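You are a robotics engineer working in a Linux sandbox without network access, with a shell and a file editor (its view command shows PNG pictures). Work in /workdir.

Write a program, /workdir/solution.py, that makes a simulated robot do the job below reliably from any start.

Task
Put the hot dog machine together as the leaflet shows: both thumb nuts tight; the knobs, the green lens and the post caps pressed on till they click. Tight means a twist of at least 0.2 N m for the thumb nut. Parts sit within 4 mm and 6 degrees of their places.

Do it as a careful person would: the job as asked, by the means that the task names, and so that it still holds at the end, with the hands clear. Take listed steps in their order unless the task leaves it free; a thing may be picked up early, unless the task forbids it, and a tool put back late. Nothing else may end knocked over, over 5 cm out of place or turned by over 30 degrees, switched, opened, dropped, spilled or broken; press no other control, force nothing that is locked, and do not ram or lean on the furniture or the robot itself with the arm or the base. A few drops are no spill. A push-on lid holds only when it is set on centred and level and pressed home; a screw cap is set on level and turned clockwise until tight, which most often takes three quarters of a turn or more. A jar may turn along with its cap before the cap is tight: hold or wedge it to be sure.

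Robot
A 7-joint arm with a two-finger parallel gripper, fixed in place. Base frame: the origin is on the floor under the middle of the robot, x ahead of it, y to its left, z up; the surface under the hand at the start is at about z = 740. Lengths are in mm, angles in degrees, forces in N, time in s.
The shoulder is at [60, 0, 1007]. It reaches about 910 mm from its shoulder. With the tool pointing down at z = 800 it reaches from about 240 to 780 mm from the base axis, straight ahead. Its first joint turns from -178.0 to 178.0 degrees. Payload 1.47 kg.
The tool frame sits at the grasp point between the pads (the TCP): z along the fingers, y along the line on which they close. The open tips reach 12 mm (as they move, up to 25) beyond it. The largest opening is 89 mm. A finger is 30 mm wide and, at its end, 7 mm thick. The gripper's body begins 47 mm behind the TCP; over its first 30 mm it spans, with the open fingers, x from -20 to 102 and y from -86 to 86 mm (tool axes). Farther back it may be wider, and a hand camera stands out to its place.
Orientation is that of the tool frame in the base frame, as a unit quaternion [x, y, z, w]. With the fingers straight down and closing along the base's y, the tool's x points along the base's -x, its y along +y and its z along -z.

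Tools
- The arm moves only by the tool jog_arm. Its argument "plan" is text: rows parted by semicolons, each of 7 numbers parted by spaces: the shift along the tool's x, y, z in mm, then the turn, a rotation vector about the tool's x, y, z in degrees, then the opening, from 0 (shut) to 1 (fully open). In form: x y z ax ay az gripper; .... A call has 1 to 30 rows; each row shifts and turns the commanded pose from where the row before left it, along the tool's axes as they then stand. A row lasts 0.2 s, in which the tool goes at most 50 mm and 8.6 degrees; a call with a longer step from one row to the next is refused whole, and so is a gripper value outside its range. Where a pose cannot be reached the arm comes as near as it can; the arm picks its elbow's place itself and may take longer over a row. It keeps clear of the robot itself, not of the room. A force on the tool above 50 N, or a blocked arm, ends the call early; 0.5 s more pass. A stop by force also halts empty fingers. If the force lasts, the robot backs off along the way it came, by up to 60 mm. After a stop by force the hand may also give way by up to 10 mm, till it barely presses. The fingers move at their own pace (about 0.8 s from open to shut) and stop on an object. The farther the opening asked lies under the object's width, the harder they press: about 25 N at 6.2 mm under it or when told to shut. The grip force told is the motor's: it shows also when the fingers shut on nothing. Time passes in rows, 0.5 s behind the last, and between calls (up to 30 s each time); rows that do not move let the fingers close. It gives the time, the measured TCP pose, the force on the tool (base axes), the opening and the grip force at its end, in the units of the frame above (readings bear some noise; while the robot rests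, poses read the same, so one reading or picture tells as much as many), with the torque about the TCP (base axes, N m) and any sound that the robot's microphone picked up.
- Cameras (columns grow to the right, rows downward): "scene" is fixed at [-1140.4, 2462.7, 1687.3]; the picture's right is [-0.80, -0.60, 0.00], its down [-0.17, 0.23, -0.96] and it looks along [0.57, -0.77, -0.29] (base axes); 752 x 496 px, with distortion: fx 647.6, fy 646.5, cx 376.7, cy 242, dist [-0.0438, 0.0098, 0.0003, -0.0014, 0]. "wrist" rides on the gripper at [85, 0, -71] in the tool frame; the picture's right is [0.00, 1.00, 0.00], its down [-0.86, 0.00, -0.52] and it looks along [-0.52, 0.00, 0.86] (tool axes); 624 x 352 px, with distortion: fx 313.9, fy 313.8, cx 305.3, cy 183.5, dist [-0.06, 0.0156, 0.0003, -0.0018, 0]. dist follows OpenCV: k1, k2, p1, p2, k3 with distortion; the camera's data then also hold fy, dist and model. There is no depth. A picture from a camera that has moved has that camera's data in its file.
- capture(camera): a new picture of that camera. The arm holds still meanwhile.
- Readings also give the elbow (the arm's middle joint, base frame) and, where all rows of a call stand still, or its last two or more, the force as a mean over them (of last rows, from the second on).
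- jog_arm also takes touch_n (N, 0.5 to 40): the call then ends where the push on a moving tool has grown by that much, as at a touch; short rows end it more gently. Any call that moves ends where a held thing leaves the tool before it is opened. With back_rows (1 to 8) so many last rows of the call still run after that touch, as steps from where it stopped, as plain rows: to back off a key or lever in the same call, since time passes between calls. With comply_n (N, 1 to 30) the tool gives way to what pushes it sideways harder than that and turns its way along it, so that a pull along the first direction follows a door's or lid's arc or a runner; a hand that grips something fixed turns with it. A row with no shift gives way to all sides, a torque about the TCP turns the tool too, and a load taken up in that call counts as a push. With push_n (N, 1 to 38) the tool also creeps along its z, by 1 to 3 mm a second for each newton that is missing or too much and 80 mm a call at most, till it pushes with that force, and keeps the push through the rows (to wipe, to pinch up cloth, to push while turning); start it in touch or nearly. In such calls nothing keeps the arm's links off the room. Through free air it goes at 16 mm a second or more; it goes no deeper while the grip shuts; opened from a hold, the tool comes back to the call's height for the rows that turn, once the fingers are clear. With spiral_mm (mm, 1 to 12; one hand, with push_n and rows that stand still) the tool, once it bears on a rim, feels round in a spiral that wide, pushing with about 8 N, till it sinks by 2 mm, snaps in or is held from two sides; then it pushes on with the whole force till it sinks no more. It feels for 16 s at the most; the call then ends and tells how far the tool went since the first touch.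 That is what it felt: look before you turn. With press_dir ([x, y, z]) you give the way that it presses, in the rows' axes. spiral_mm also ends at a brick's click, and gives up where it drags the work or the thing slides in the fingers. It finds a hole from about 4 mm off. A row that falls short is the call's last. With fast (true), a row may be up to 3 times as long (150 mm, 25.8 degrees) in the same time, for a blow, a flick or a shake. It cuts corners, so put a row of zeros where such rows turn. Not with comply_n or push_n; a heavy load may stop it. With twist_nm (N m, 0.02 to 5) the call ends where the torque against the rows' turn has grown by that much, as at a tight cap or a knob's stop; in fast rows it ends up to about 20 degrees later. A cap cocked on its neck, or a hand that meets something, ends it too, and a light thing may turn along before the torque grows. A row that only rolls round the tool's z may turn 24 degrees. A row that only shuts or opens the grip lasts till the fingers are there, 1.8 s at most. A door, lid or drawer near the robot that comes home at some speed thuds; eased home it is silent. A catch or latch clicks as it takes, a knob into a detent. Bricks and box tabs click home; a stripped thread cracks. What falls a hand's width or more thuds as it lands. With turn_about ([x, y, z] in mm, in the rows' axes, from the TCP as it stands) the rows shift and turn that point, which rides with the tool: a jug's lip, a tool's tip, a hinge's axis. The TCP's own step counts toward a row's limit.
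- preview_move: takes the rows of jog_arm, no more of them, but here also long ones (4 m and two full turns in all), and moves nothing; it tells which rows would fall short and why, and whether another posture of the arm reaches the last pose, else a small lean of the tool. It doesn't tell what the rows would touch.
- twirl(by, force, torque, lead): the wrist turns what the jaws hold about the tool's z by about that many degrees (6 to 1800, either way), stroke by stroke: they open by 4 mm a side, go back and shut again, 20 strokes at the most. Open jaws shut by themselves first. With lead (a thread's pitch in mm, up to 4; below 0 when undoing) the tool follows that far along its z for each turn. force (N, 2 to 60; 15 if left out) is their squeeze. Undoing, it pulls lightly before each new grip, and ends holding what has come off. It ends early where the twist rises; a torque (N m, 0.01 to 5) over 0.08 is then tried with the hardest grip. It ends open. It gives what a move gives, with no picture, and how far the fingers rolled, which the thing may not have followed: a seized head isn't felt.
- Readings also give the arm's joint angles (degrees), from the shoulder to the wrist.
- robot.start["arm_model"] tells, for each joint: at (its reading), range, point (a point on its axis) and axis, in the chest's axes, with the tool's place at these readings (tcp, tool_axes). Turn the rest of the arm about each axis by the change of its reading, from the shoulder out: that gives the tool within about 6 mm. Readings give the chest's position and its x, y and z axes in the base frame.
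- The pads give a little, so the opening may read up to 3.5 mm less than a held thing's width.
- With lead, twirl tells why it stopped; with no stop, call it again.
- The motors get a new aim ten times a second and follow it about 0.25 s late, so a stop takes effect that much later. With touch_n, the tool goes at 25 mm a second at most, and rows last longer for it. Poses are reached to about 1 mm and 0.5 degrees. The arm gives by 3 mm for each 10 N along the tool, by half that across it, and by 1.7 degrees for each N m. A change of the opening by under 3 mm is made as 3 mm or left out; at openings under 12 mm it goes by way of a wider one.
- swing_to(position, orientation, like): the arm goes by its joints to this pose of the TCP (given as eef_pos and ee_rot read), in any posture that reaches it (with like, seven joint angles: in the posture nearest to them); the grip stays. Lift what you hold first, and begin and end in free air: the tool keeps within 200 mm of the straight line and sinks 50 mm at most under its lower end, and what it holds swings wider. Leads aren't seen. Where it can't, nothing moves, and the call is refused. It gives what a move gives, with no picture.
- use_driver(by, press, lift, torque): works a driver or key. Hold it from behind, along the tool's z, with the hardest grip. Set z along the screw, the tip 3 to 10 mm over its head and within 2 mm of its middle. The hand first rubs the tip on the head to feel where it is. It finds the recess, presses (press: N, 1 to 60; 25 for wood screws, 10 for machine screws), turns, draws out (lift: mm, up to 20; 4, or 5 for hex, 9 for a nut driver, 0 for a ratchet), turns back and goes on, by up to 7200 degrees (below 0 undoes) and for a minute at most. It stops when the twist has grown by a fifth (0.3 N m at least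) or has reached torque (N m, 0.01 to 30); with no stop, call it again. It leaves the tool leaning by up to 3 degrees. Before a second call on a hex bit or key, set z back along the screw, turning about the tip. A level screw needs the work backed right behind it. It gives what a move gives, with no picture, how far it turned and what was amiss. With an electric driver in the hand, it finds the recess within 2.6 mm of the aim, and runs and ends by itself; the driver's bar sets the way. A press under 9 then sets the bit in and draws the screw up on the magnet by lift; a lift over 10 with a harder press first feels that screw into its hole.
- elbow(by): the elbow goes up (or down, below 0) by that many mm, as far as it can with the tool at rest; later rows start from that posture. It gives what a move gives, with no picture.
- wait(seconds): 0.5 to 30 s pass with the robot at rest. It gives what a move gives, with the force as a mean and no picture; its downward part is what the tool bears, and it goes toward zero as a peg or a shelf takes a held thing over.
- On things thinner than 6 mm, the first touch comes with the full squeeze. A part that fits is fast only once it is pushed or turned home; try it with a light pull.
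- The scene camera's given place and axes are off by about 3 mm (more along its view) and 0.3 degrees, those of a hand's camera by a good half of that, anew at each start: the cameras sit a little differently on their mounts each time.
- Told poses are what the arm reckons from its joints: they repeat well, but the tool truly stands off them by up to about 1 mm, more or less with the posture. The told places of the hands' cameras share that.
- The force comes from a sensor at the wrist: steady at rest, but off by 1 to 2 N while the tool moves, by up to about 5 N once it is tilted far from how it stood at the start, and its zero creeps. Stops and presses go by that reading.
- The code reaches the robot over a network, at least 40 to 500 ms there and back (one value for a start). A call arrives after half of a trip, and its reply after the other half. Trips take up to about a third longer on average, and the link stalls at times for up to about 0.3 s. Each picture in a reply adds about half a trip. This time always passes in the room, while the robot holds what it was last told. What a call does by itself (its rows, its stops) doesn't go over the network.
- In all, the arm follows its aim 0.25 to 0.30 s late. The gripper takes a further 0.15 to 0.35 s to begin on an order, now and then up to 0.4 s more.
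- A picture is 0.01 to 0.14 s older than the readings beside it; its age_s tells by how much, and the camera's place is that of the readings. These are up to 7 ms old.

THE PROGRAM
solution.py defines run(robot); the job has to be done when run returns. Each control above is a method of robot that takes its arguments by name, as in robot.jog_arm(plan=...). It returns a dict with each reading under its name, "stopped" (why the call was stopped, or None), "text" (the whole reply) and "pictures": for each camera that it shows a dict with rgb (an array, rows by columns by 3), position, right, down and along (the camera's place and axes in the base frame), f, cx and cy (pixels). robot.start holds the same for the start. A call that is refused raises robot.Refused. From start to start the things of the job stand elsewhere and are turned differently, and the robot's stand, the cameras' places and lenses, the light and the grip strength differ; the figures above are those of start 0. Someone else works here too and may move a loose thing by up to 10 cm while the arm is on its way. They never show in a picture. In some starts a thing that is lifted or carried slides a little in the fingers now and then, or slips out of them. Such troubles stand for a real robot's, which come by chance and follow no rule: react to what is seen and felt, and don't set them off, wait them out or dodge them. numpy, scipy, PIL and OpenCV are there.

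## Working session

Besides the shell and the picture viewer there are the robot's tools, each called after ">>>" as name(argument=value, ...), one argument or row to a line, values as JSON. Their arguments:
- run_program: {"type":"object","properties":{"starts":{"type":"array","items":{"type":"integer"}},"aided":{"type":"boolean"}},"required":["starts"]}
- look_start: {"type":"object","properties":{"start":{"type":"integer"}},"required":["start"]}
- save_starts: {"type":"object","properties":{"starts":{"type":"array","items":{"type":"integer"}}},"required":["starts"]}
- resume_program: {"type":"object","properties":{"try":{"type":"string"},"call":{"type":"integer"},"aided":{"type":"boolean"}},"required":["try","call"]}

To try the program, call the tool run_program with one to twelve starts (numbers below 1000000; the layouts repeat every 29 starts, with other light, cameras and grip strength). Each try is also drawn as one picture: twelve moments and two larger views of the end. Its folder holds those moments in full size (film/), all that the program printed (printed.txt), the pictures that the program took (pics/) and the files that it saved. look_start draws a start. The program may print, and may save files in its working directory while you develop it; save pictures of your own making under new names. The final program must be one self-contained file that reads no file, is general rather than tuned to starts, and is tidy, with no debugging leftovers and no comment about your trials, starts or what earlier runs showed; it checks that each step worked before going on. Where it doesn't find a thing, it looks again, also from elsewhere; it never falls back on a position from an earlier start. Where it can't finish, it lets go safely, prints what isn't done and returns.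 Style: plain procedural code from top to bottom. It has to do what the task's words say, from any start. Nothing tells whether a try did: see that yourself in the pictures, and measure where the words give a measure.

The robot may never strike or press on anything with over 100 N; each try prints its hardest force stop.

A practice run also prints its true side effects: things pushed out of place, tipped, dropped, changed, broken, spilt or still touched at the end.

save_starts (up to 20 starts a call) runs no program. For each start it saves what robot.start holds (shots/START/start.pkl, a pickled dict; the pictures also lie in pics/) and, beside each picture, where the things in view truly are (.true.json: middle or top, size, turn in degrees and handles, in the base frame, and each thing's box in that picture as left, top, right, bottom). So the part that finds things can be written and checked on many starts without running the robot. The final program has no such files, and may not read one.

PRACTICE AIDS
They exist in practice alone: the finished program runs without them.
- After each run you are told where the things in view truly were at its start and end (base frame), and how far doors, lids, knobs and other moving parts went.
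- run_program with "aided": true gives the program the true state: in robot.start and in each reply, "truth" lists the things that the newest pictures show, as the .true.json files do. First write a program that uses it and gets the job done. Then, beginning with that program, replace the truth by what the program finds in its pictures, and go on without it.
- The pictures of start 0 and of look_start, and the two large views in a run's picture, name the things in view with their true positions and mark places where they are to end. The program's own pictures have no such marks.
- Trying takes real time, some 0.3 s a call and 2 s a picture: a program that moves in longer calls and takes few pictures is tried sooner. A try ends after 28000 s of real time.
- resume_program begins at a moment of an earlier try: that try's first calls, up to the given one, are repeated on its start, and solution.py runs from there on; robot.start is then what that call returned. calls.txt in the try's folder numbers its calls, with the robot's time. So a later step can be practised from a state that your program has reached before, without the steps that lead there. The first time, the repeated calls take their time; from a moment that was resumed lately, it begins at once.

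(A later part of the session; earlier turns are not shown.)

```bash
cd /workdir && cat src/c_fit.py src/d_find.py
```

```text
# ---------------------------------------------------------------- pictures

# The share of edges that can show at all, as some are black on black.
VISIBLE_EDGES = {'tray': 0.65, 'knob': 0.85}


def take_view():
    return make_view(now.robot.capture(camera='wrist')['pictures']['wrist'], now.reply['eef_pos'], now.reply['opening'])


def make_view(picture, position, opening):
    """The camera's axes are told more finely than the tool's, but its place is better reckoned from the tool's."""
    tool = shift(*position)
    tool[:3, :3] = Rotation.from_matrix(np.array([picture['right'], picture['down'], picture['along']]).T @ CAMERA[:3, :3].T).as_matrix()
    image = cv2.GaussianBlur(np.asarray(picture['rgb'], np.float32), (0, 0), 0.6)
    return SimpleNamespace(image=image, camera=tool @ CAMERA, tool=tool, opening=opening, focal=np.array([picture['f'], picture['fy']]),
                           centre=np.array([picture['cx'], picture['cy']]), bend=picture['dist'])


def eye_of(view):
    return (view.camera @ now.mount)[:3, 3]


def project(view, points, mount=None):
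    """Where points show in the picture; those behind the camera or far aside land outside it."""
    local = moved(np.linalg.inv(view.camera @ (now.mount if mount is None else mount)), points)
    depth = np.maximum(local[..., 2], 1e-3)
    x, y = np.clip(local[..., 0] / depth, -1.6, 1.6), np.clip(local[..., 1] / depth, -1.2, 1.2)
    k1, k2, p1, p2 = view.bend[:4]
    r2 = x * x + y * y
    scale = 1 + k1 * r2 + k2 * r2 * r2
    bent = np.stack([x * scale + 2 * p1 * x * y + p2 * (r2 + 2 * x * x), y * scale + 2 * p2 * x * y + p1 * (r2 + 2 * y * y)], -1)
    return bent * view.focal + view.centre


def sample(image, pixels, smooth=cv2.INTER_LINEAR):
    return cv2.remap(image, pixels.astype(np.float32), None, smooth, borderMode=cv2.BORDER_REPLICATE)


def in_sight(view, points, thing=None):
    """Which points are in the picture and hidden neither by the fingers nor by another thing."""
    pixels, eye = project(view, points), eye_of(view)
    seen = (pixels > 3).all(1) & (pixels < np.array(view.image.shape[1::-1]) - 4).all(1)
    screens = [(hand_shape(view.opening)[4:], view.tool, 1.5)]
    screens += [(SHAPES[other.kind], other.pose, -0.15) for other in now.things if other is not thing and other.kind not in ('stand', 'pane', 'rack')]
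    for shape, pose, swell in screens:
        back = np.linalg.inv(pose)
        seen[seen] = ~hidden(shape, moved(back, points[seen]), moved(back, eye), swell)
    return seen


def match_edges(view, points, along, window):
    """The nearest clear edge in the picture across each point: its pixel, its normal and how clear it is."""
    pixels = project(view, points)
    tangent = project(view, points + 0.5 * along) - pixels
    normal = tangent[:, ::-1] * [-1, 1] / (np.linalg.norm(tangent, axis=1, keepdims=True) + 1e-9)
    offsets = np.arange(-window - 1, window + 1.01, 0.25)
    profile = sample(view.image, pixels[:, None] + offsets[:, None] * normal[:, None], cv2.INTER_CUBIC)
    slope, offsets = profile[:, 4:] - profile[:, :-4], offsets[2:-2]
    total, count = slope.copy(), np.ones(len(points))
    for k in (-2, -1, 1, 2):
        same = (np.linalg.norm(np.roll(points, k, 0) - points, axis=1) < 3.3 * abs(k)) & ((np.roll(along, k, 0) * along).sum(1) > 0.8)
        total += np.roll(slope, k, 0) * same[:, None, None]
        count += same
    strength = np.linalg.norm(total, axis=2) / count[:, None]
    left, middle, right = strength[:, :-2], strength[:, 1:-1], strength[:, 2:]
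    peaks = np.where((middle >= left) & (middle > right), middle, 0)
    best = np.arange(len(points)), (np.sqrt(peaks) * np.exp(-(offsets[1:-1] / window) ** 2)).argmax(1)
    fine = np.clip(0.5 * (left - right)[best] / ((left - 2 * middle + right)[best] - 1e-9), -0.5, 0.5)
    return pixels + normal * (offsets[1:-1][best[1]] + 0.25 * fine)[:, None], normal, np.clip(peaks[best] / 20, 0, 1)


def fit(views, thing, spread, windows=(7, 5, 3, 2, 1.5), start=None, pivot=None, near=None, mount_spread=np.zeros(6)):
    """The pose at which the thing's edges lie on those in the pictures, and the share of them that do.

    spread tells how far it may be shifted and turned in its own axes or those of the pivot, and mount_spread
    the same for the camera on its mount. With near, only the edges round that point count.
    """
    start = thing.pose if start is None else start
    pivot = start if pivot is None else pivot
    spread, riding = np.r_[spread, mount_spread], np.linalg.inv(pivot) @ start
    free, change, mount = np.flatnonzero(spread), np.zeros(12), now.mount
    for window in windows:
        pose, pairs = pivot @ step_pose(change[:6]) @ riding, []
        for view in views:
            points, along = edge_points(SHAPES[thing.kind], moved(np.linalg.inv(pose), eye_of(view)))
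            seen = in_sight(view, moved(pose, points), thing)
            if seen.sum() > 5:
                pixels, normal, weight = match_edges(view, moved(pose, points[seen]), along[seen] @ pose[:3, :3].T, window)
                focus = np.ones(seen.sum()) if near is None else np.exp(-(np.linalg.norm(moved(pose, points[seen]) - near, axis=1) / 130) ** 2)
                pairs.append((view, points[seen], pixels, normal, weight, focus))
        if not pairs:
            return start, 0.0

        def misses(values):
            tried, tried_mount = pivot @ step_pose(values[:6]) @ riding, mount @ step_pose(values[6:])
            return np.concatenate([((project(view, moved(tried, points), tried_mount) - pixels) * normal).sum(1)
                                   for view, points, pixels, normal, _, _ in pairs])

        weight, focus = (np.concatenate([pair[i] for pair in pairs]) for i in (4, 5))
        for _ in range(3):
            miss = misses(change)
            slopes = np.array([(misses(change + 1e-3 * np.eye(12)[i]) - miss) / 1e-3 for i in free])
            trust = weight * focus / (1 + (4 * miss / window) ** 2)
            change[free] -= np.linalg.solve(slopes * trust @ slopes.T + np.diag(spread[free] ** -2.0),
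                                            slopes @ (trust * miss) + change[free] / spread[free] ** 2)
        now.mount = mount @ step_pose(change[6:])
    on_edge = (np.abs(misses(change)) < 0.8) & (weight > 0.25)
    return pivot @ step_pose(change[:6]) @ riding, (on_edge * focus).sum() / max(focus.sum(), 15) / VISIBLE_EDGES.get(thing.kind, 1)


# ---------------------------------------------------------------- finding things

def patch(x0, x1, y0, y1):
    return np.stack(np.meshgrid(np.arange(x0, x1 + 0.1, 2), np.arange(y0, y1 + 0.1, 2)), -1).reshape(-1, 2)


def fourfold(points):
    return np.vstack([points * signs for signs in product((-1, 1), repeat=2)])


def ring(inner, outer):
    points = patch(-outer, outer, -outer, outer)
    return points[np.abs(np.hypot(*points.T) - (inner + outer) / 2) <= (outer - inner) / 2]


def bar(colour, height, length, width):
    """The look of a long thing: its colour on it, also at its ends, and not beside it on either side."""
    x, y = length / 2, width / 2
    return [(colour, height, fourfold(patch(0, x - 3, 0, y - 3))), (colour, height, fourfold(patch(x - 40, x - 3, 0, y - 3))),
            ('not ' + colour, height, patch(-x, x, y + 6, y + 10)), ('not ' + colour, height, patch(-x, x, -y - 10, -y - 6))]


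# How each kind looks from above: the turns to try, and colours that are there (or not) at a height and at points of it.
LOOKS = {
    'machine': (360, [('red', 85, fourfold(patch(146, 162, 0, 86))), ('red', 54, patch(-120, 120, -154, -110)),
                      ('not red', 54, fourfold(patch(0, 90, 0, 50))), ('not red', 54, patch(-160, 160, -190, -176))]),
    'leaflet': (360, [('steel', 8, patch(-200, 200, 6, 14)), ('table', 0, patch(-200, 200, -20, -8)),
                      ('red', 24, patch(120, 190, 8, 14)), ('table', 0, patch(222, 236, 0, 30))]),
    'holder': (180, bar('wood', 8, 410, 36) + [('not wood', 8, fourfold(patch(212, 240, 0, 14)))]),
    'rack': (180, [('wood', 16, patch(-76, -68, -118, 118)), ('wood', 16, patch(68, 76, -118, 118)),
                   ('not wood', 16, fourfold(patch(88, 100, 0, 118)))]),
    'tray': (180, bar('dark', 12, 242, 162) + [('steel', 26, patch(-30, 30, -2, 2))]),
    'cover': (180, bar('dark', 20, 190, 42)[:2] + [('not dark', 20, fourfold(patch(0, 94, 26, 30))), ('not dark', 20, fourfold(patch(102, 108, 0, 14)))]),
    'roller': (180, bar('steel', 12, 215, 24) + [('not steel', 12, fourfold(patch(114, 140, 10, 14)))]),
    'strip': (180, bar('white', 28, 176, 12) + [('not white', 28, fourfold(patch(96, 116, 0, 4)))]),
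    'knob': (1, [('dark', 16, ring(12, 16)), ('steel', 20, ring(0, 6)), ('not dark', 8, ring(26, 30))]),
    'nut': (1, [('brass', 12, ring(6, 10)), ('not brass', 8, ring(20, 24))]),
    'cap': (1, [('red', 12, ring(0, 10)), ('not red', 8, ring(20, 24)), ('not red', 8, ring(26, 40))]),
    'lens': (1, [('green', 12, ring(0, 6)), ('not green', 8, ring(16, 20))]),
}
# How a part may rest in the outline that was found for it.
RESTS = {'cover': [shift(y=-7), turn(z=180) @ shift(y=-7)], 'roller': [shift(x, 0, 12) for x in (0, -7, 7)]}
STANDING_SPREAD = {'post': [3, 3, 0, 1, 1, 0], 'pane': [2, 1, 0, 3, 0, 0.7]}
HOLDER_SLOTS = {'post': [frame(-187, 0, 8), frame(187, 0, 8, 180)], 'pane': [frame(z=8)]}
ALIKE = [('tray', 'cover', 'knob'), ('strip', 'roller', 'post', 'pane'), ('machine', 'cap')]
MOUNT_SPREAD = [2, 2, 3, 0.2, 0.2, 0.2]


def outlines(view, shape, pose):
    """For each solid of a shape, how high it reaches and its outline in the picture."""
    clouds = [moved(pose, skin_points([solid], 12)) for solid in shape]
    return [(cloud[:, 2].max(), cv2.convexHull(project(view, cloud).astype(np.int32))) for cloud in clouds]


def known_in(view, sought):
    """For each pixel, how high the known thing reaches that it shows, and whether that has the colour of the kind that is sought."""
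    alike = next((kinds for kinds in ALIKE if sought in kinds), (sought,)) + ('leaflet',)
    solids = [(top, outline, thing.kind) for thing in now.things[1:] for top, outline in outlines(view, SHAPES[thing.kind], thing.pose)]
    solids += [(2000, outline, 'finger') for _, outline in outlines(view, hand_shape(view.opening)[4:], view.tool)]
    tops, same = np.zeros((2,) + view.image.shape[:2], np.float32)
    for top, outline, kind in sorted(solids, key=lambda solid: solid[0]):
        cv2.fillConvexPoly(tops, outline, top)
        if kind in alike or kind != 'pane':
            cv2.fillConvexPoly(same, outline, kind in alike)
    return np.where(cv2.dilate(tops, np.ones((7, 7))) == 2000, 2000, tops), cv2.dilate(same, np.ones((7, 7)))


def colours_of(view):
    """For each colour, how much each pixel has it, judged against the table's own colour."""
    red, green, blue = np.log((view.image + 4) / (now.table_colour + 4)).transpose(2, 0, 1).astype(np.float32)
    light, warm, cool = (red + green + blue) / 3, red - green, blue - green

    def ramp(values, none, full):
        return np.clip((values - none) / (full - none), 0, 1)

    grey = ramp(cool, 0.04, 0.1) * ramp(warm, 0.2, 0.1)
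    return {'red': ramp(warm, 0.2, 0.4) * ramp(cool, -0.3, -0.15), 'green': ramp(warm, -0.2, -0.4),
            'brass': ramp(cool, -0.4, -0.6) * ramp(warm, 0.5, 0.35), 'wood': ramp(warm, 0.07, 0.14) * ramp(warm, 0.45, 0.3) * ramp(cool, -0.04, -0.12),
            'dark': ramp(light + 0.3 * (1 - grey), -0.15, -0.45) * ramp(warm, 0.3, 0.15), 'steel': grey * ramp(light, -0.75, -0.45),
            'pale': grey * ramp(light, -0.3, 0.2), 'white': grey * ramp(light, 0.2, 0.45), 'table': ramp(np.hypot(warm, cool), 0.13, 0.08)}


def clues(view, sought):
    """The picture's colours, with that of a sought part dimmed where a known thing explains it, and the known things' heights."""
    colours, (tops, same) = colours_of(view), known_in(view, sought)
    if sought in ROUGH_LOOKS:
        colours[colour_of(sought)] *= 1 - 0.8 * same
    return colours, tops


def chart(views, middle, half, cell, sought=None):
    """A square of the table round the middle, on which the pictures' colours are laid out at any height."""
    steps = np.arange(-half, half + 1, cell)
    grid = np.stack(np.meshgrid(middle[0] + steps, middle[1] + steps, [TABLE]), -1)[:, :, 0]
    return SimpleNamespace(views=views, grid=grid, cell=cell, clues=[clues(view, sought) for view in views], layers={})


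def layer(area, colour, height):
    """How much each cell has a colour in the mean of the pictures that show it; for its lack, one picture is proof enough."""
    if (colour, height) not in area.layers:
        name, shares, seen = colour.split()[-1], [], []
        for view, (colours, tops) in zip(area.views, area.clues):
            pixels = project(view, area.grid + [0, 0, height]).astype(np.float32)
            shares.append(sample(colours[name], pixels))
            seen.append(cv2.remap(tops, pixels, None, cv2.INTER_NEAREST, borderValue=2000) < TABLE + height + 12)
        shares, seen = np.array(shares), np.array(seen)
        area.layers[name, height] = (shares * seen).sum(0) / np.maximum(seen.sum(0), 1, dtype=np.float32)
        area.layers['not ' + name, height] = np.where(seen.any(0), ((1 - shares) * seen).max(0), np.float32(0.7))
    return area.layers[colour, height]


def candidates(area, look, heights=(0,), possible=1.0):
    """The poses at which the colours match a look, each with its score, from the best one down."""
    turns, terms = look
    reach = max(np.abs(points).max() for _, _, points in terms)
    best, best_yaw, best_height = np.zeros((3,) + area.grid.shape[:2])
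    possible = possible * (np.abs(np.linalg.norm(area.grid[..., :2] - SHOULDER[:2], axis=2) - 560) < 400)
    for yaw in np.arange(0, turns, np.degrees(1.5 * area.cell / reach)):
        scores = [possible] * len(heights)
        for colour, height, points in terms:
            cells = np.round(points @ turn(z=yaw)[:2, :2].T / area.cell).astype(int)
            low = np.minimum(cells.min(0), 0)
            kernel = np.zeros(np.maximum(cells.max(0), 0)[::-1] - low[::-1] + 1, np.float32)
            np.add.at(kernel, tuple((cells - low).T[::-1]), 1 / len(cells))
            scores = [score * cv2.filter2D(layer(area, colour, height + raised), -1, kernel, anchor=(-low).tolist(), borderType=cv2.BORDER_CONSTANT)
                      for score, raised in zip(scores, heights)]
        for score, raised in zip(scores, heights):
            best_yaw[score > best], best_height[score > best] = yaw, raised
            best = np.maximum(best, score)
    while best.max() > 0.03:
        at = np.unravel_index(best.argmax(), best.shape)
        pose = frame(*area.grid[at] + [0, 0, best_height[at]], best_yaw[at])
        yield best[at], pose
        best[(np.abs(moved(np.linalg.inv(pose), area.grid)[..., :2]) < np.abs(terms[0][2]).max(0) + [14, 7]).all(2)] = 0


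def new_thing(kind, pose, square=True):
    """A thing is square when it rests upright and level on the table or in its holder."""
    return SimpleNamespace(kind=kind, pose=pose, square=square, examined=False, done=False)


def flat_spread(kind, far=4.0):
    """How far a thing that rests on something level may be off."""
    return [far, far, 0, 0, 0, 0 if kind in ROUND else far / 2]


def overlaps(thing, depth=0.0):
    core = [(axis, np.minimum(low + 5, (low + high) / 2), np.maximum(high - 5, (low + high) / 2)) for axis, low, high in SHAPES[thing.kind]]
    return clearance(thing.pose, skin_points(core, 8), ('rack', 'holder', *HOLDER_SLOTS) if thing.kind == 'holder' else ('rack', 'holder')) < -depth


def find(area, kind, wanted, heights=(0,)):
    """Adds up to so many new upright things of the kind to the known ones, by their colours and then by their edges."""
    options, found, rests = [], [], RESTS.get(kind, [np.eye(4)])
    on_table = cv2.blur(layer(area, 'table', 0), (200 // area.cell,) * 2) > 0.08
    for height in heights:
        free = (pose for pose in candidates(area, LOOKS[kind], [height], on_table) if not overlaps(new_thing(kind, pose[1] @ rests[0])))
        for (score, pose), rest in product(islice(free, wanted + 4), rests):
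            thing = new_thing(kind, pose @ rest)
            if score > 0.06:
                thing.pose, quality = fit(area.views, thing, flat_spread(kind))
                options.append((score * quality ** 3, quality, thing))
    for merit, quality, thing in sorted(options, key=lambda option: -option[0]):
        if len(found) < wanted and quality > 0.3 and merit > 0.015 and not overlaps(thing):
            found.append(thing)
            now.things.append(thing)
    return found


# ---------------------------------------------------------------- parts that may lie in any way

def blob(colour, inner, outer):
    """The look of a small thing: its colour on it, and not on any side of it."""
    around = ring(outer + 9, outer + 13)
    return 1, [(colour, 0, ring(inner, outer))] + [('not ' + colour, 0, around[around @ way > 0.7 * outer + 7]) for way in fourfold(np.array([[0.7, 0.7]]))]


def streak(colour, length, width):
    return 180, bar(colour, 0, length, width) + [('not ' + colour, 0, fourfold(patch(length / 2 + 8, length / 2 + 14, 0, width / 2)))]


def leaning_post(slope):
    """The look of a post that rises at a slope."""
    spots = [(round(along * np.sin(np.radians(slope)), -1), along * np.cos(np.radians(slope))) for along in (0, -58, 58)]
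    return 360, ([('steel', rise, ring(0, 5) + [run, 0]) for rise, run in spots]
                 + [('not steel', rise, ring(0, 3) + [run, side]) for (rise, run), side in product(spots[1:], (-20, 20))])


# How each kind looks round its middle, however it lies.
ROUGH_LOOKS = {
    'tray': (180, [('dark', 0, fourfold(patch(0, 118, 10, 78))), ('steel', 13, patch(-34, 34, -2, 2)), ('not steel', 13, fourfold(patch(0, 60, 14, 30)))]),
    'strip': streak('pale', 176, 16),
    'roller': (180, bar('steel', 0, 215, 24) + [('not steel', 0, fourfold(patch(114, 140, 10, 14)))]),
    'cover': streak('dark', 190, 38),
    'nut': blob('brass', 0, 8),
    'lens': blob('green', 0, 4),
    'knob': blob('dark', 11, 15),
    'post': streak('steel', 150, 18),
    'cap': blob('red', 0, 8),
}
# The turns about its middle that take an upright part to the ways in which it can lie.
ON_SIDE = [turn(z=yaw) @ turn(y=90) for yaw in range(0, 360, 45)]
LIES = {kind: [turn(), turn(x=180)] + ON_SIDE for kind in ROUND} | {
    'tray': [turn()],
    'strip': [shift(x) @ turn(x=roll) for x in (0, -11, 11) for roll in (0, 90, -90)],
    'roller': [shift(x) for x in (0, -6, 6)],
    'cover': [side @ turn(x=roll) for side in (turn(), turn(z=180)) for roll in (0, -45, 90, 180)],
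    'post': [shift(x) @ side for x in (0, -8, 8) for side in ON_SIDE[::4]],
}


def colour_of(kind):
    return ROUGH_LOOKS[kind][1][0][0]


def coloured(views, part):
    """How much of what the pictures would show of the part has its colour."""
    shares = []
    for view in views:
        points = skin_of(part.kind)
        points = moved(part.pose, points[~hidden(SHAPES[part.kind], points, moved(np.linalg.inv(part.pose), eye_of(view)))])
        pixels = project(view, points + 0.15 * (middle_of(part.kind, part.pose) - points) * (part.kind in ROUND))[in_sight(view, points, part)]
        shares += list(sample(clues(view, part.kind)[0][colour_of(part.kind)], pixels[None])[0]) if len(pixels) else []
    return np.mean(shares) if shares else 0.0


def settle(views, kind, middle, windows=(9, 6, 4, 3, 2, 1.5)):
    """The way of lying round a middle that best fits the pictures: how well it does, and the part."""
    options, centre = [], shift(*-np.mean(bounds(kind), 0))
    yaw, slope = (15, 15) if kind in ROUND else (3, 5)
    for lie in LIES[kind]:
        pose = middle @ lie @ centre
        levels = [resting(kind, pose, height) for height in (TABLE, TABLE + 12)[:1 + (kind == 'roller')]]
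        for level in levels:
            if abs(level[2, 3] - pose[2, 3]) < 25:
                part = new_thing(kind, level, square=tilt_of(level) < 1)
                part.pose, quality = fit(views, part, [5, 5, 0, 0, 0, yaw], windows, pivot=shift(*middle_of(kind, level)))
                options.append((quality + 0.05, part))
        for tip in (0,) if middle[2, 3] < TABLE + 25 else (0, -2 * slope, 2 * slope):
            part = new_thing(kind, middle @ turn(y=tip) @ lie @ centre, square=False)
            part.pose, quality = fit(views, part, [5, 5, 6, 15 * (kind != 'roller'), slope, yaw], windows, pivot=middle)
            if all(np.abs(moved(part.pose - level, skin_of(kind))[:, 2]).max() > 4.5 for level in levels):
                options.append((quality, part))
    for quality, part in sorted(options, key=lambda option: -option[0]):
        if not overlaps(part, 4) and moved(part.pose, skin_of(kind))[:, 2].min() > TABLE - 4:
            return quality * min(coloured(views, part) / 0.3, 1), part
    return 0.0, None


def upright_posts(area):
    """Where a post may stand on the bare table; it mirrors what is round it, and only its top shows as steel."""
    feet = (shift(z=-150) @ top for score, top in takewhile(lambda option: option[0] > 0.5, candidates(area, blob('steel', 0, 6), [150])))
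    return (foot for foot in feet if within_table(foot[:3, 3]) > -25 and clearance(foot, skin_of('post')) > 0)


def sift(area, kind, spot):
    """Yields the likeliest places of a part that is not among the known ones; the nearer the spot, the likelier."""
    forward, doubtful = turn(z=now.ahead)[:2, 0], []
    likely = area.grid[..., :2] @ forward > (now.outline @ forward).min() - 25
    if spot is not None:
        likely = likely / (1 + ((area.grid[..., :2] - spot[:2]) ** 2).sum(2) / 350 ** 2)
    searches = [(0, [12]), (0, range(20, 150, 10))]
    if kind == 'post':
        searches += [(30, range(40, 150, 10)), (50, range(60, 150, 10))]
    for slope, heights in searches:
        found = candidates(area, leaning_post(slope) if slope else ROUGH_LOOKS[kind], heights, likely)
        free = (option for option in found if clearance(option[1], np.eye(3)[[2]] * 3, ('rack', 'holder')) > -4.5)
        for score, middle in islice(free, 2 if slope else 4):
            quality, part = settle(area.views, kind, middle @ turn(y=-slope), (7, 4, 2.5, 1.5))
            if quality > 0.33:
                middle = frame(*middle_of(kind, part.pose), yaw_of(middle)) @ turn(y=-slope)
                if quality > 0.65:
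                    yield middle
                else:
                    doubtful.append((score ** 0.5 * quality ** 2, middle))
    yield from (middle for _, middle in sorted(doubtful, key=lambda option: -option[0]))
```

```bash
cd /workdir && cat src/e_plan.py src/f_survey.py
```

```text
# ---------------------------------------------------------------- grips

# Where a part is gripped: its width there, the middle of the grip in the part's frame, and how the hand is turned in that frame.
ACROSS, BACK_ACROSS, LENGTHWISE, BY_FACES = (0, 0, 0), (0, 0, 180), (0, 0, 90), (90, 0, 0)
SITES = {
    'tray': [(12, (0, 0, 16), ACROSS)],
    'strip': [(12, (x, 0, 21), ACROSS) for x in (24, -24)],
    'roller': [(24, (x, 0, 0), ACROSS) for x in (0, 25, -25)],
    'cover': [(42, (0, 7, 18), way) for way in (ACROSS, BACK_ACROSS)],
    'nut': [(25.4, (0, 0, 9.2), ACROSS)],
    'lens': [(16, (0, 0, 5.4), ACROSS)],
    'knob': [(33.6, (0, 0, 7.2), ACROSS)],
    'post': [(18, (0, 0, 130), way) for way in (ACROSS, BACK_ACROSS)],
    'pane': [(4, (0, 0, 92), ACROSS)],
    'cap': [(25, (0, 0, 7.2), ACROSS)],
}
# More sites, which only serve to bring a part into the open or to set it upright.
SPARE_SITES = {
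    'strip': [(12, (x, 0, 19), ACROSS) for x in (56, -56)] + [(24.4, (x, 0, 22), LENGTHWISE) for x in (18, -18, 54, -54)]
             + [(28, (x, 0, 14), BY_FACES) for x in (18, -18, 54, -54)],
    'roller': [(24, (x, 0, 0), ACROSS) for x in (50, -50)],
    'cover': [(42, (x, 7, 18), way) for x in (55, -55) for way in (ACROSS, BACK_ACROSS)]
             + [(23, (x, -2.7, 11.5), BY_FACES) for x in (0, 55, -55)] + [(22.5, (x, -2.7, 9), ACROSS) for x in (0, 55, -55)],
    'post': [(18, (0, 0, z), ACROSS) for z in (70, 50, 36, 130)],
    'nut': [(14.4, (0, 0, 7.2), BY_FACES)],
    'lens': [(14, (0, 0, 7), BY_FACES)],
    'knob': [(20, (0, 0, 10), BY_FACES)],
    'cap': [(16.2, (0, 0, 8.1), BY_FACES)],
}
FALLEN_POST_SITES = [(18, (0, 0, z), ACROSS) for z in (90, 110)]
# How high above its seat a part first meets the machine or the holder, and how high it stands once it has found its way in.
ENTRY = {'tray': 26, 'strip': 10, 'roller': 12, 'cover': 36, 'nut': 13, 'lens': 9, 'knob': 12, 'post': 22, 'pane': 124, 'cap': 11, 'holder': 22}
ENTERED = {'cover': 4.5, 'nut': 6, 'knob': 4, 'lens': 4, 'cap': 2.5}
PAD = np.stack(np.meshgrid(np.arange(-12.5, 13), [1], np.arange(-30, -2)), -1).reshape(-1, 3)


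def same_turns(part):
    """The turns that leave a part as it was; which way the groove of a lying post faces is not known."""
    step = 15 if part.kind in ROUND else {'cover': 360, 'post': 360 if part.square else 90}.get(part.kind, 180)
    return [turn(z=angle) @ turn(x=roll) for angle in range(0, 360, step) for roll in ((0, -10, 10, -20, 20) if part.kind == 'roller' else (0,))]


@lru_cache(None)
def grips_at(kind, site, pitch):
    """The grips on a site at one pitch: their cost, the tool's pose in the part's frame, and the gaps that leave the part free."""
    (width, spot, way), grips = site, []
    pads = [PAD * [1, s * (width / 2 - 0.35), 1] + [0, 0, tip_depth(width)] for s in (-1, 1)]
    for bite, aside in product((8, 6.7, 5.4, 3.6, 2, 0.5), (0, 9, -9)):
        hand = shift(*spot) @ turn(*way) @ downward(0, pitch) @ shift(aside, 0, bite - tip_depth(width))
        area = min((distance_to(SHAPES[kind], moved(hand, pad)) < 0).sum() for pad in pads)
        gaps = [gap for gap in (8, 5, 3.5, 2.2) if area > 9 and distance_to(SHAPES[kind], moved(hand, hand_points(width + 2 * gap))).min() > 0.5]
        if gaps:
            grips.append((70 / area ** 0.5 + 0.7 * (8 - bite) + abs(aside) / 4 + abs(spot[0]) / 5, hand, gaps))
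    return grips


def obscured(tool, part):
    """Whether another thing stands between the camera and what is between the fingers."""
    ends = np.array([(tool @ CAMERA)[:3, 3], (tool @ shift(z=20))[:3, 3]])
    for thing in now.things:
        local = moved(np.linalg.inv(thing.pose), ends)
        near = (local.max(0) > bounds(thing.kind)[0]).all() and (local.min(0) < bounds(thing.kind)[1]).all()
        if near and thing is not part and thing.kind not in ('rack', 'holder') and hidden(SHAPES[thing.kind], local[1:], local[0])[0]:
            return True
    return False


def best_pose(poses, part, width, gaps, floor, load=np.zeros((0, 3))):
    """Of the poses, the handiest for the hand opened round the part: its cost, the pose and the opening."""
    ranked = [((wrist_roll(pose) / 130) ** 2 + lean_of(pose) / 4 + 5 * obscured(pose, part) + now.chance.uniform(0, now.daring), pose)
              for pose in poses if lean_of(pose) < 62 and in_reach(pose, 4) and over_table(pose, width) > floor]
    best = None
    for (cost, pose), gap in product(sorted(ranked, key=lambda option: option[0]), gaps):
        cost += 10 / (gap + 0.5) - 10 / (max(gaps) + 0.5)
        if not best or cost + 1 < best[0]:
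            room = clearance(pose, np.vstack([hand_points(width + 2 * gap), load]), [part])
            cost += (9 + 4 * now.daring) / (1 + max(room, 0))
            if room > 0.3 and (not best or cost < best[0]):
                best = cost, pose, width + 2 * gap
    return best


def best_put(part, hand, width, targets, on_table):
    """The handiest of the targets for a part in this grip: its cost and the part's pose."""
    rise = shift(z=ENTERED.get(part.kind, 0) + 1.5)
    load = moved(np.linalg.inv(hand), skin_of(part.kind) if on_table else np.zeros((0, 3)))
    put = best_pose([rise @ target @ hand for target in targets], part, width, (1.5,), -3, load)
    return put and (put[0], np.linalg.inv(rise) @ put[1] @ np.linalg.inv(hand))


def plan_grip(part, targets, on_table):
    """The handiest grip that suits both the part where it lies and one of the targets."""
    picks, options, best = [part.pose @ same for same in same_turns(part)], [], None
    sites = (FALLEN_POST_SITES if part.kind == 'post' and not part.square else SITES[part.kind]) + SPARE_SITES.get(part.kind, []) * on_table
    for site, pitch in product(sites, np.arange(-180, 180, 7.5)):
        hand = turn(*site[2]) @ downward(0, pitch)
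        leans = [min(lean_of(pose @ hand) for pose in poses) for poses in (picks, targets)]
        if leans[0] < 54 and leans[1] < (61 if on_table or tilt_of(part.pose) > 45 else 31):
            options += [(cost + sum(leans) / 4, cost, site[0], hand, gaps) for cost, hand, gaps in grips_at(part.kind, site, pitch)]
    for least, cost, width, hand, gaps in sorted(options, key=lambda option: option[0]):
        if best and least + 5 > best.cost:
            break
        pick = best_pose([pose @ hand for pose in picks], part, width, gaps, 1.2)
        put = pick and best_put(part, hand, width, targets, on_table)
        if put and (not best or cost + pick[0] + put[0] < best.cost):
            best = SimpleNamespace(cost=cost + pick[0] + put[0], part=part, width=width, opening=pick[2], hand=hand,
                                   pick=np.linalg.inv(part.pose) @ pick[1], place=put[1])
    return best


def plan_fitting(part, place):
    return plan_grip(part, [place @ same for same in same_turns(part)], False)


def table_spots(kind, tilts):
    """Poses for a part on the patch of table that the tray has left free."""
    return [resting(kind, now.free_patch @ frame(x, 0, 0, angle) @ (turn(x=tilt) if kind in ('strip', 'cover') else turn(y=tilt)))
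            for x, angle, tilt in product((0, -50, 50), range(0, 360, 30), tilts)]


def tilts_for(part):
    """The tilts to set a part down with, the best first: it falls upright from the small ones, and the others are a step toward that."""
    if part.kind == 'post' or (part.kind in ROUND and tilt_of(part.pose) > 115):
        return [(90, -90), (100, -100), (180,)][:2 + (part.kind != 'post')]
    more = {'strip': [(12, -12), (90, -90)], 'cover': [(37,), (90,), (121,), (-45,), (180,)], 'roller': [], 'tray': []}
    return [(0,)] + more.get(part.kind, [(12, -12), (24, -24), (90, -90)])


def plan_setting_down(part):
    """A plan that brings the part into the open, and nearer to upright."""
    return next(filter(None, (plan_grip(part, table_spots(part.kind, tilts), True) for tilts in tilts_for(part))), None)


def places():
    """Where the parts belong in the machine's frame, in the order of the leaflet."""
    return ([('tray', frame(z=50))]
            + [('strip', frame(s * 135.3, 0, 75, 90)) for s in (-1, 1)]
            + [('roller', frame(0, y, 95)) for y in range(-72, 73, 36)]
            + [('cover', frame(s * 150.6, 0, 85, s * 90)) for s in (-1, 1)]
            + [('nut', frame(s * 150.6, 0, 108)) for s in (-1, 1)]
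            + [('lens', frame(0, -138, 54))]
            + [('knob', frame(s * 60, -138, 57)) for s in (-1, 1)]
            + [('post', frame(s * 148, -113, 55, 90 + s * 90)) for s in (-1, 1)]
            + [('pane', frame(0, -113, 81))]
            + [('cap', frame(s * 148, -113, 196.4)) for s in (-1, 1)])


# ---------------------------------------------------------------- looking round

def camera_pose(spot, side, pitch):
    return shift(*spot) @ downward(side, pitch) @ shift(*-CAMERA[:3, 3])


def look_from(pose, opening=FULL_OPENING):
    """A picture from the pose, or from as much higher as leaves the hand room."""
    while clearance(drawn_in(pose), hand_points(opening)) < 10:
        pose = shift(z=10) @ pose
    go_to(drawn_in(pose))
    if now.grip != opening:
        set_grip(opening)
    return take_view()


def varied(amount):
    """Nothing at first; after mishaps, a growing share of the amount, either way."""
    return now.chance.uniform(-amount, amount) * now.daring / 5


def look_at(spot, distance):
    """Pictures of a spot from above and from two sides."""
    views = []
    for side, pitch in ((100, 0), (0, 22), (-100, 0)):
        side += bearing(spot) + varied(40)
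        views.append(look_from(camera_pose(spot - distance * (downward(side, pitch) @ turn(y=-22))[:3, 2], side, pitch)))
    return views


def look_round(angles, radius, pitch):
    """Pictures from high above, on an arc round the shoulder."""
    if now.aim[2, 3] < 1100:
        straighten()
    set_grip(FULL_OPENING)
    views = []
    for angle in np.add(angles, varied(13)):
        pose = camera_pose(moved(frame(*SHOULDER[:2], 1230, angle), np.array([radius - abs(varied(160)), 0, 0])), angle, pitch)
        if not swing(pose):
            travel(pose)
        views.append(take_view())
    return views


def look_over_table():
    return look_round(now.ahead + np.array([42, 0, -42]), 470, 16) + look_round(now.ahead + np.arange(-65, 66, 26), 620, 28)


def table_chart(views, sought=None):
    return chart(views, moved(frame(*SHOULDER, now.ahead), np.array([400, 0, 0])), 900, 4, sought)


def look_over_machine():
    """Pictures of the machine from several sides and heights."""
    machine, views = now.machine.pose, []
    for side, pitch, out in ((90, 14, 50), (0, 8, 100), (-90, 14, 50)):
        spot = moved(frame(*machine[:2, 3], 1100, now.ahead + side), np.array([out, 0, 0]))
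        views.append(look_from(camera_pose(spot, now.ahead + side, pitch)))
    along = yaw_of(machine)
    for x, y, side, pitch in ((-150, -60, along + 180, 0), (-150, -20, now.ahead, 14), (150, -20, now.ahead, 14), (190, -60, along, 14)):
        pose = camera_pose(moved(machine, np.array([x, y, 250.0])), side, pitch)
        if in_reach(pose, 4) and clearance(pose, hand_points(FULL_OPENING)) > 10:
            views.append(look_from(pose))
    return views


def find_machine():
    views = []
    for angles in ((-30, 30), (75, -75), (-120, 120)):
        views += look_round(angles, 450, 16)
        now.table_colour = np.median([view.image[:100] for view in views], (0, 1, 2))
        for score, pose in islice(candidates(chart(views, SHOULDER, 750, 6), LOOKS['machine']), 1):
            if score > 0.2:
                now.machine = new_thing('machine', pose)
                now.things.append(now.machine)
                now.machine.pose, _ = fit(views, now.machine, flat_spread('machine', 8), (9, 7, 5, 3, 2))
                now.ahead = bearing(pose[:3, 3]) + (yaw_of(now.machine.pose) - bearing(pose[:3, 3])) % 180 - 90
                return
    raise Mishap('the machine was not found')


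def groove_turn(post, views, step):
    """By how many steps the groove, a dark slot in a post's bright top, is turned from where it was thought to be."""
    slot = np.array([list(product((2.5, 4, 5.5, 7), (-2, -1, 0, 1, 2), [150]))])
    return min(range(0, 360, step), key=lambda angle: sum(sample(view.image, project(view, moved(post.pose @ turn(z=angle), slot))).mean() for view in views))


def find_standing(kind, poses, views=None, step=90):
    """Looks for a post or the pane standing at each of the poses: in the given pictures, or else from near by."""
    for pose in poses:
        if missing(kind) and all(other.kind != kind or apart(other.pose, pose) > 20 for other in now.things):
            thing, top = new_thing(kind, pose), moved(pose, bounds(kind)[1] * [0, 0, 1])
            now.things.append(thing)
            pictures, thing.examined = views or look_at(top, 200), not views
            thing.pose, quality = fit(pictures, thing, STANDING_SPREAD[kind], near=None if views else top)
            if kind == 'post' and not views:
                thing.pose, quality = fit(pictures, thing, STANDING_SPREAD[kind], start=thing.pose @ turn(z=groove_turn(thing, pictures, step)), near=top)
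            if quality < (0.15 if views else 0.5):
                now.things.pop()


def holder_slots(kind):
    return [thing.pose @ slot for thing in now.things if thing.kind == 'holder' for slot in HOLDER_SLOTS[kind]]


def missing(kind):
    return sum(other == kind for other, _ in places()) - sum(thing.kind == kind for thing in now.things)


def find_holder(area):
    """Finds the holder of the posts and the pane, and forgets where it stood before."""
    if find(area, 'holder', 1):
        now.things = [thing for thing in now.things[:-1] if thing.kind != 'holder'] + now.things[-1:]


def survey():
    """Finds the machine, the camera's true place on its mount, and all that stands on the table."""
    now.things, now.mount = [new_thing('stand', frame(*SHOULDER[:2], TABLE))], np.eye(4)
    find_machine()
    views = look_over_table()
    now.machine.pose, _ = fit(views, now.machine, flat_spread('machine'), mount_spread=MOUNT_SPREAD)
    spots = moved(frame(*now.machine.pose[:3, 3], now.ahead), np.array(list(product(range(-60, 380, 20), range(-500, 500, 20), [0]))))
    shown = [(view, spots[in_sight(view, spots)]) for view in views]
    now.table_colour = np.median(np.vstack([sample(view.image, project(view, seen)[None])[0] for view, seen in shown if len(seen)]), 0)
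    area = table_chart(views)
    for kind, least in (('leaflet', 0.12), ('rack', 0.03)):
        free = (new_thing(kind, pose) for score, pose in candidates(area, LOOKS[kind]) if score > least)
        now.things += islice((thing for thing in free if not overlaps(thing)), 1)
    find_holder(area)
    for kind in HOLDER_SLOTS:
        find_standing(kind, holder_slots(kind), views)
    for kind in ('tray', 'roller', 'strip', 'cover') + ROUND:
        find(table_chart(views, kind), kind, missing(kind), (0, 12) if kind == 'roller' else (0,))
    now.outline = cv2.convexHull(np.vstack([moved(thing.pose, skin_of(thing.kind))[:, :2] for thing in now.things[1:]]).astype(np.float32))
    now.machine.pose, quality = fit(views + look_over_machine(), now.machine, flat_spread('machine'), (5, 4, 3, 2, 1.5, 1.5),
                                    mount_spread=MOUNT_SPREAD)
    if quality < 0.5:
        raise Mishap('the machine was not seen clearly')
    return True


def examine(kind, middle):
    """Sees from near by how a part lies round a middle, and adds it to the known ones if it is there."""
    views = look_at(middle[:3, 3], 160 + np.linalg.norm(np.subtract(*bounds(kind))) / 2)
    quality, part = settle(views, kind, middle)
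    if quality < 0.6 - 0.035 * now.daring:
        return False
    if kind == 'post' and abs(part.pose[2, 2]) > 0.05:
        feet = [fit(views, part, [0, 0, 1, 0, 0, 10], (3, 2, 1.5), part.pose @ turn(z=spin), near=part.pose[:3, 3]) for spin in (0, 22, 45, 67)]
        part.pose, part.square = max(feet, key=lambda option: option[1])[0], False
    part.examined = True
    now.things.append(part)
    return True


def look_for(kind, spot):
    """Looks for a missing part round the spot where it was last known, or else all over the table; tells whether it was found."""
    area = table_chart(look_over_table(), kind) if spot is None else chart(look_at(np.r_[spot[:2], TABLE + 30], 380), spot, 300, 3, kind)
    lacking = missing(kind)
    if kind in HOLDER_SLOTS:
        find_holder(area)
        if kind == 'post':
            find_standing(kind, islice(upright_posts(area), 2), step=2)
        if missing(kind) == lacking:
            find_standing(kind, holder_slots(kind) + [now.machine.pose @ place for other, place in places() if other == kind])
    return missing(kind) < lacking or kind in LIES and any(examine(kind, middle) for middle in islice(sift(area, kind, spot), 4))


def loose(kind):
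    return [thing for thing in now.things if thing.kind == kind and not thing.done]
```

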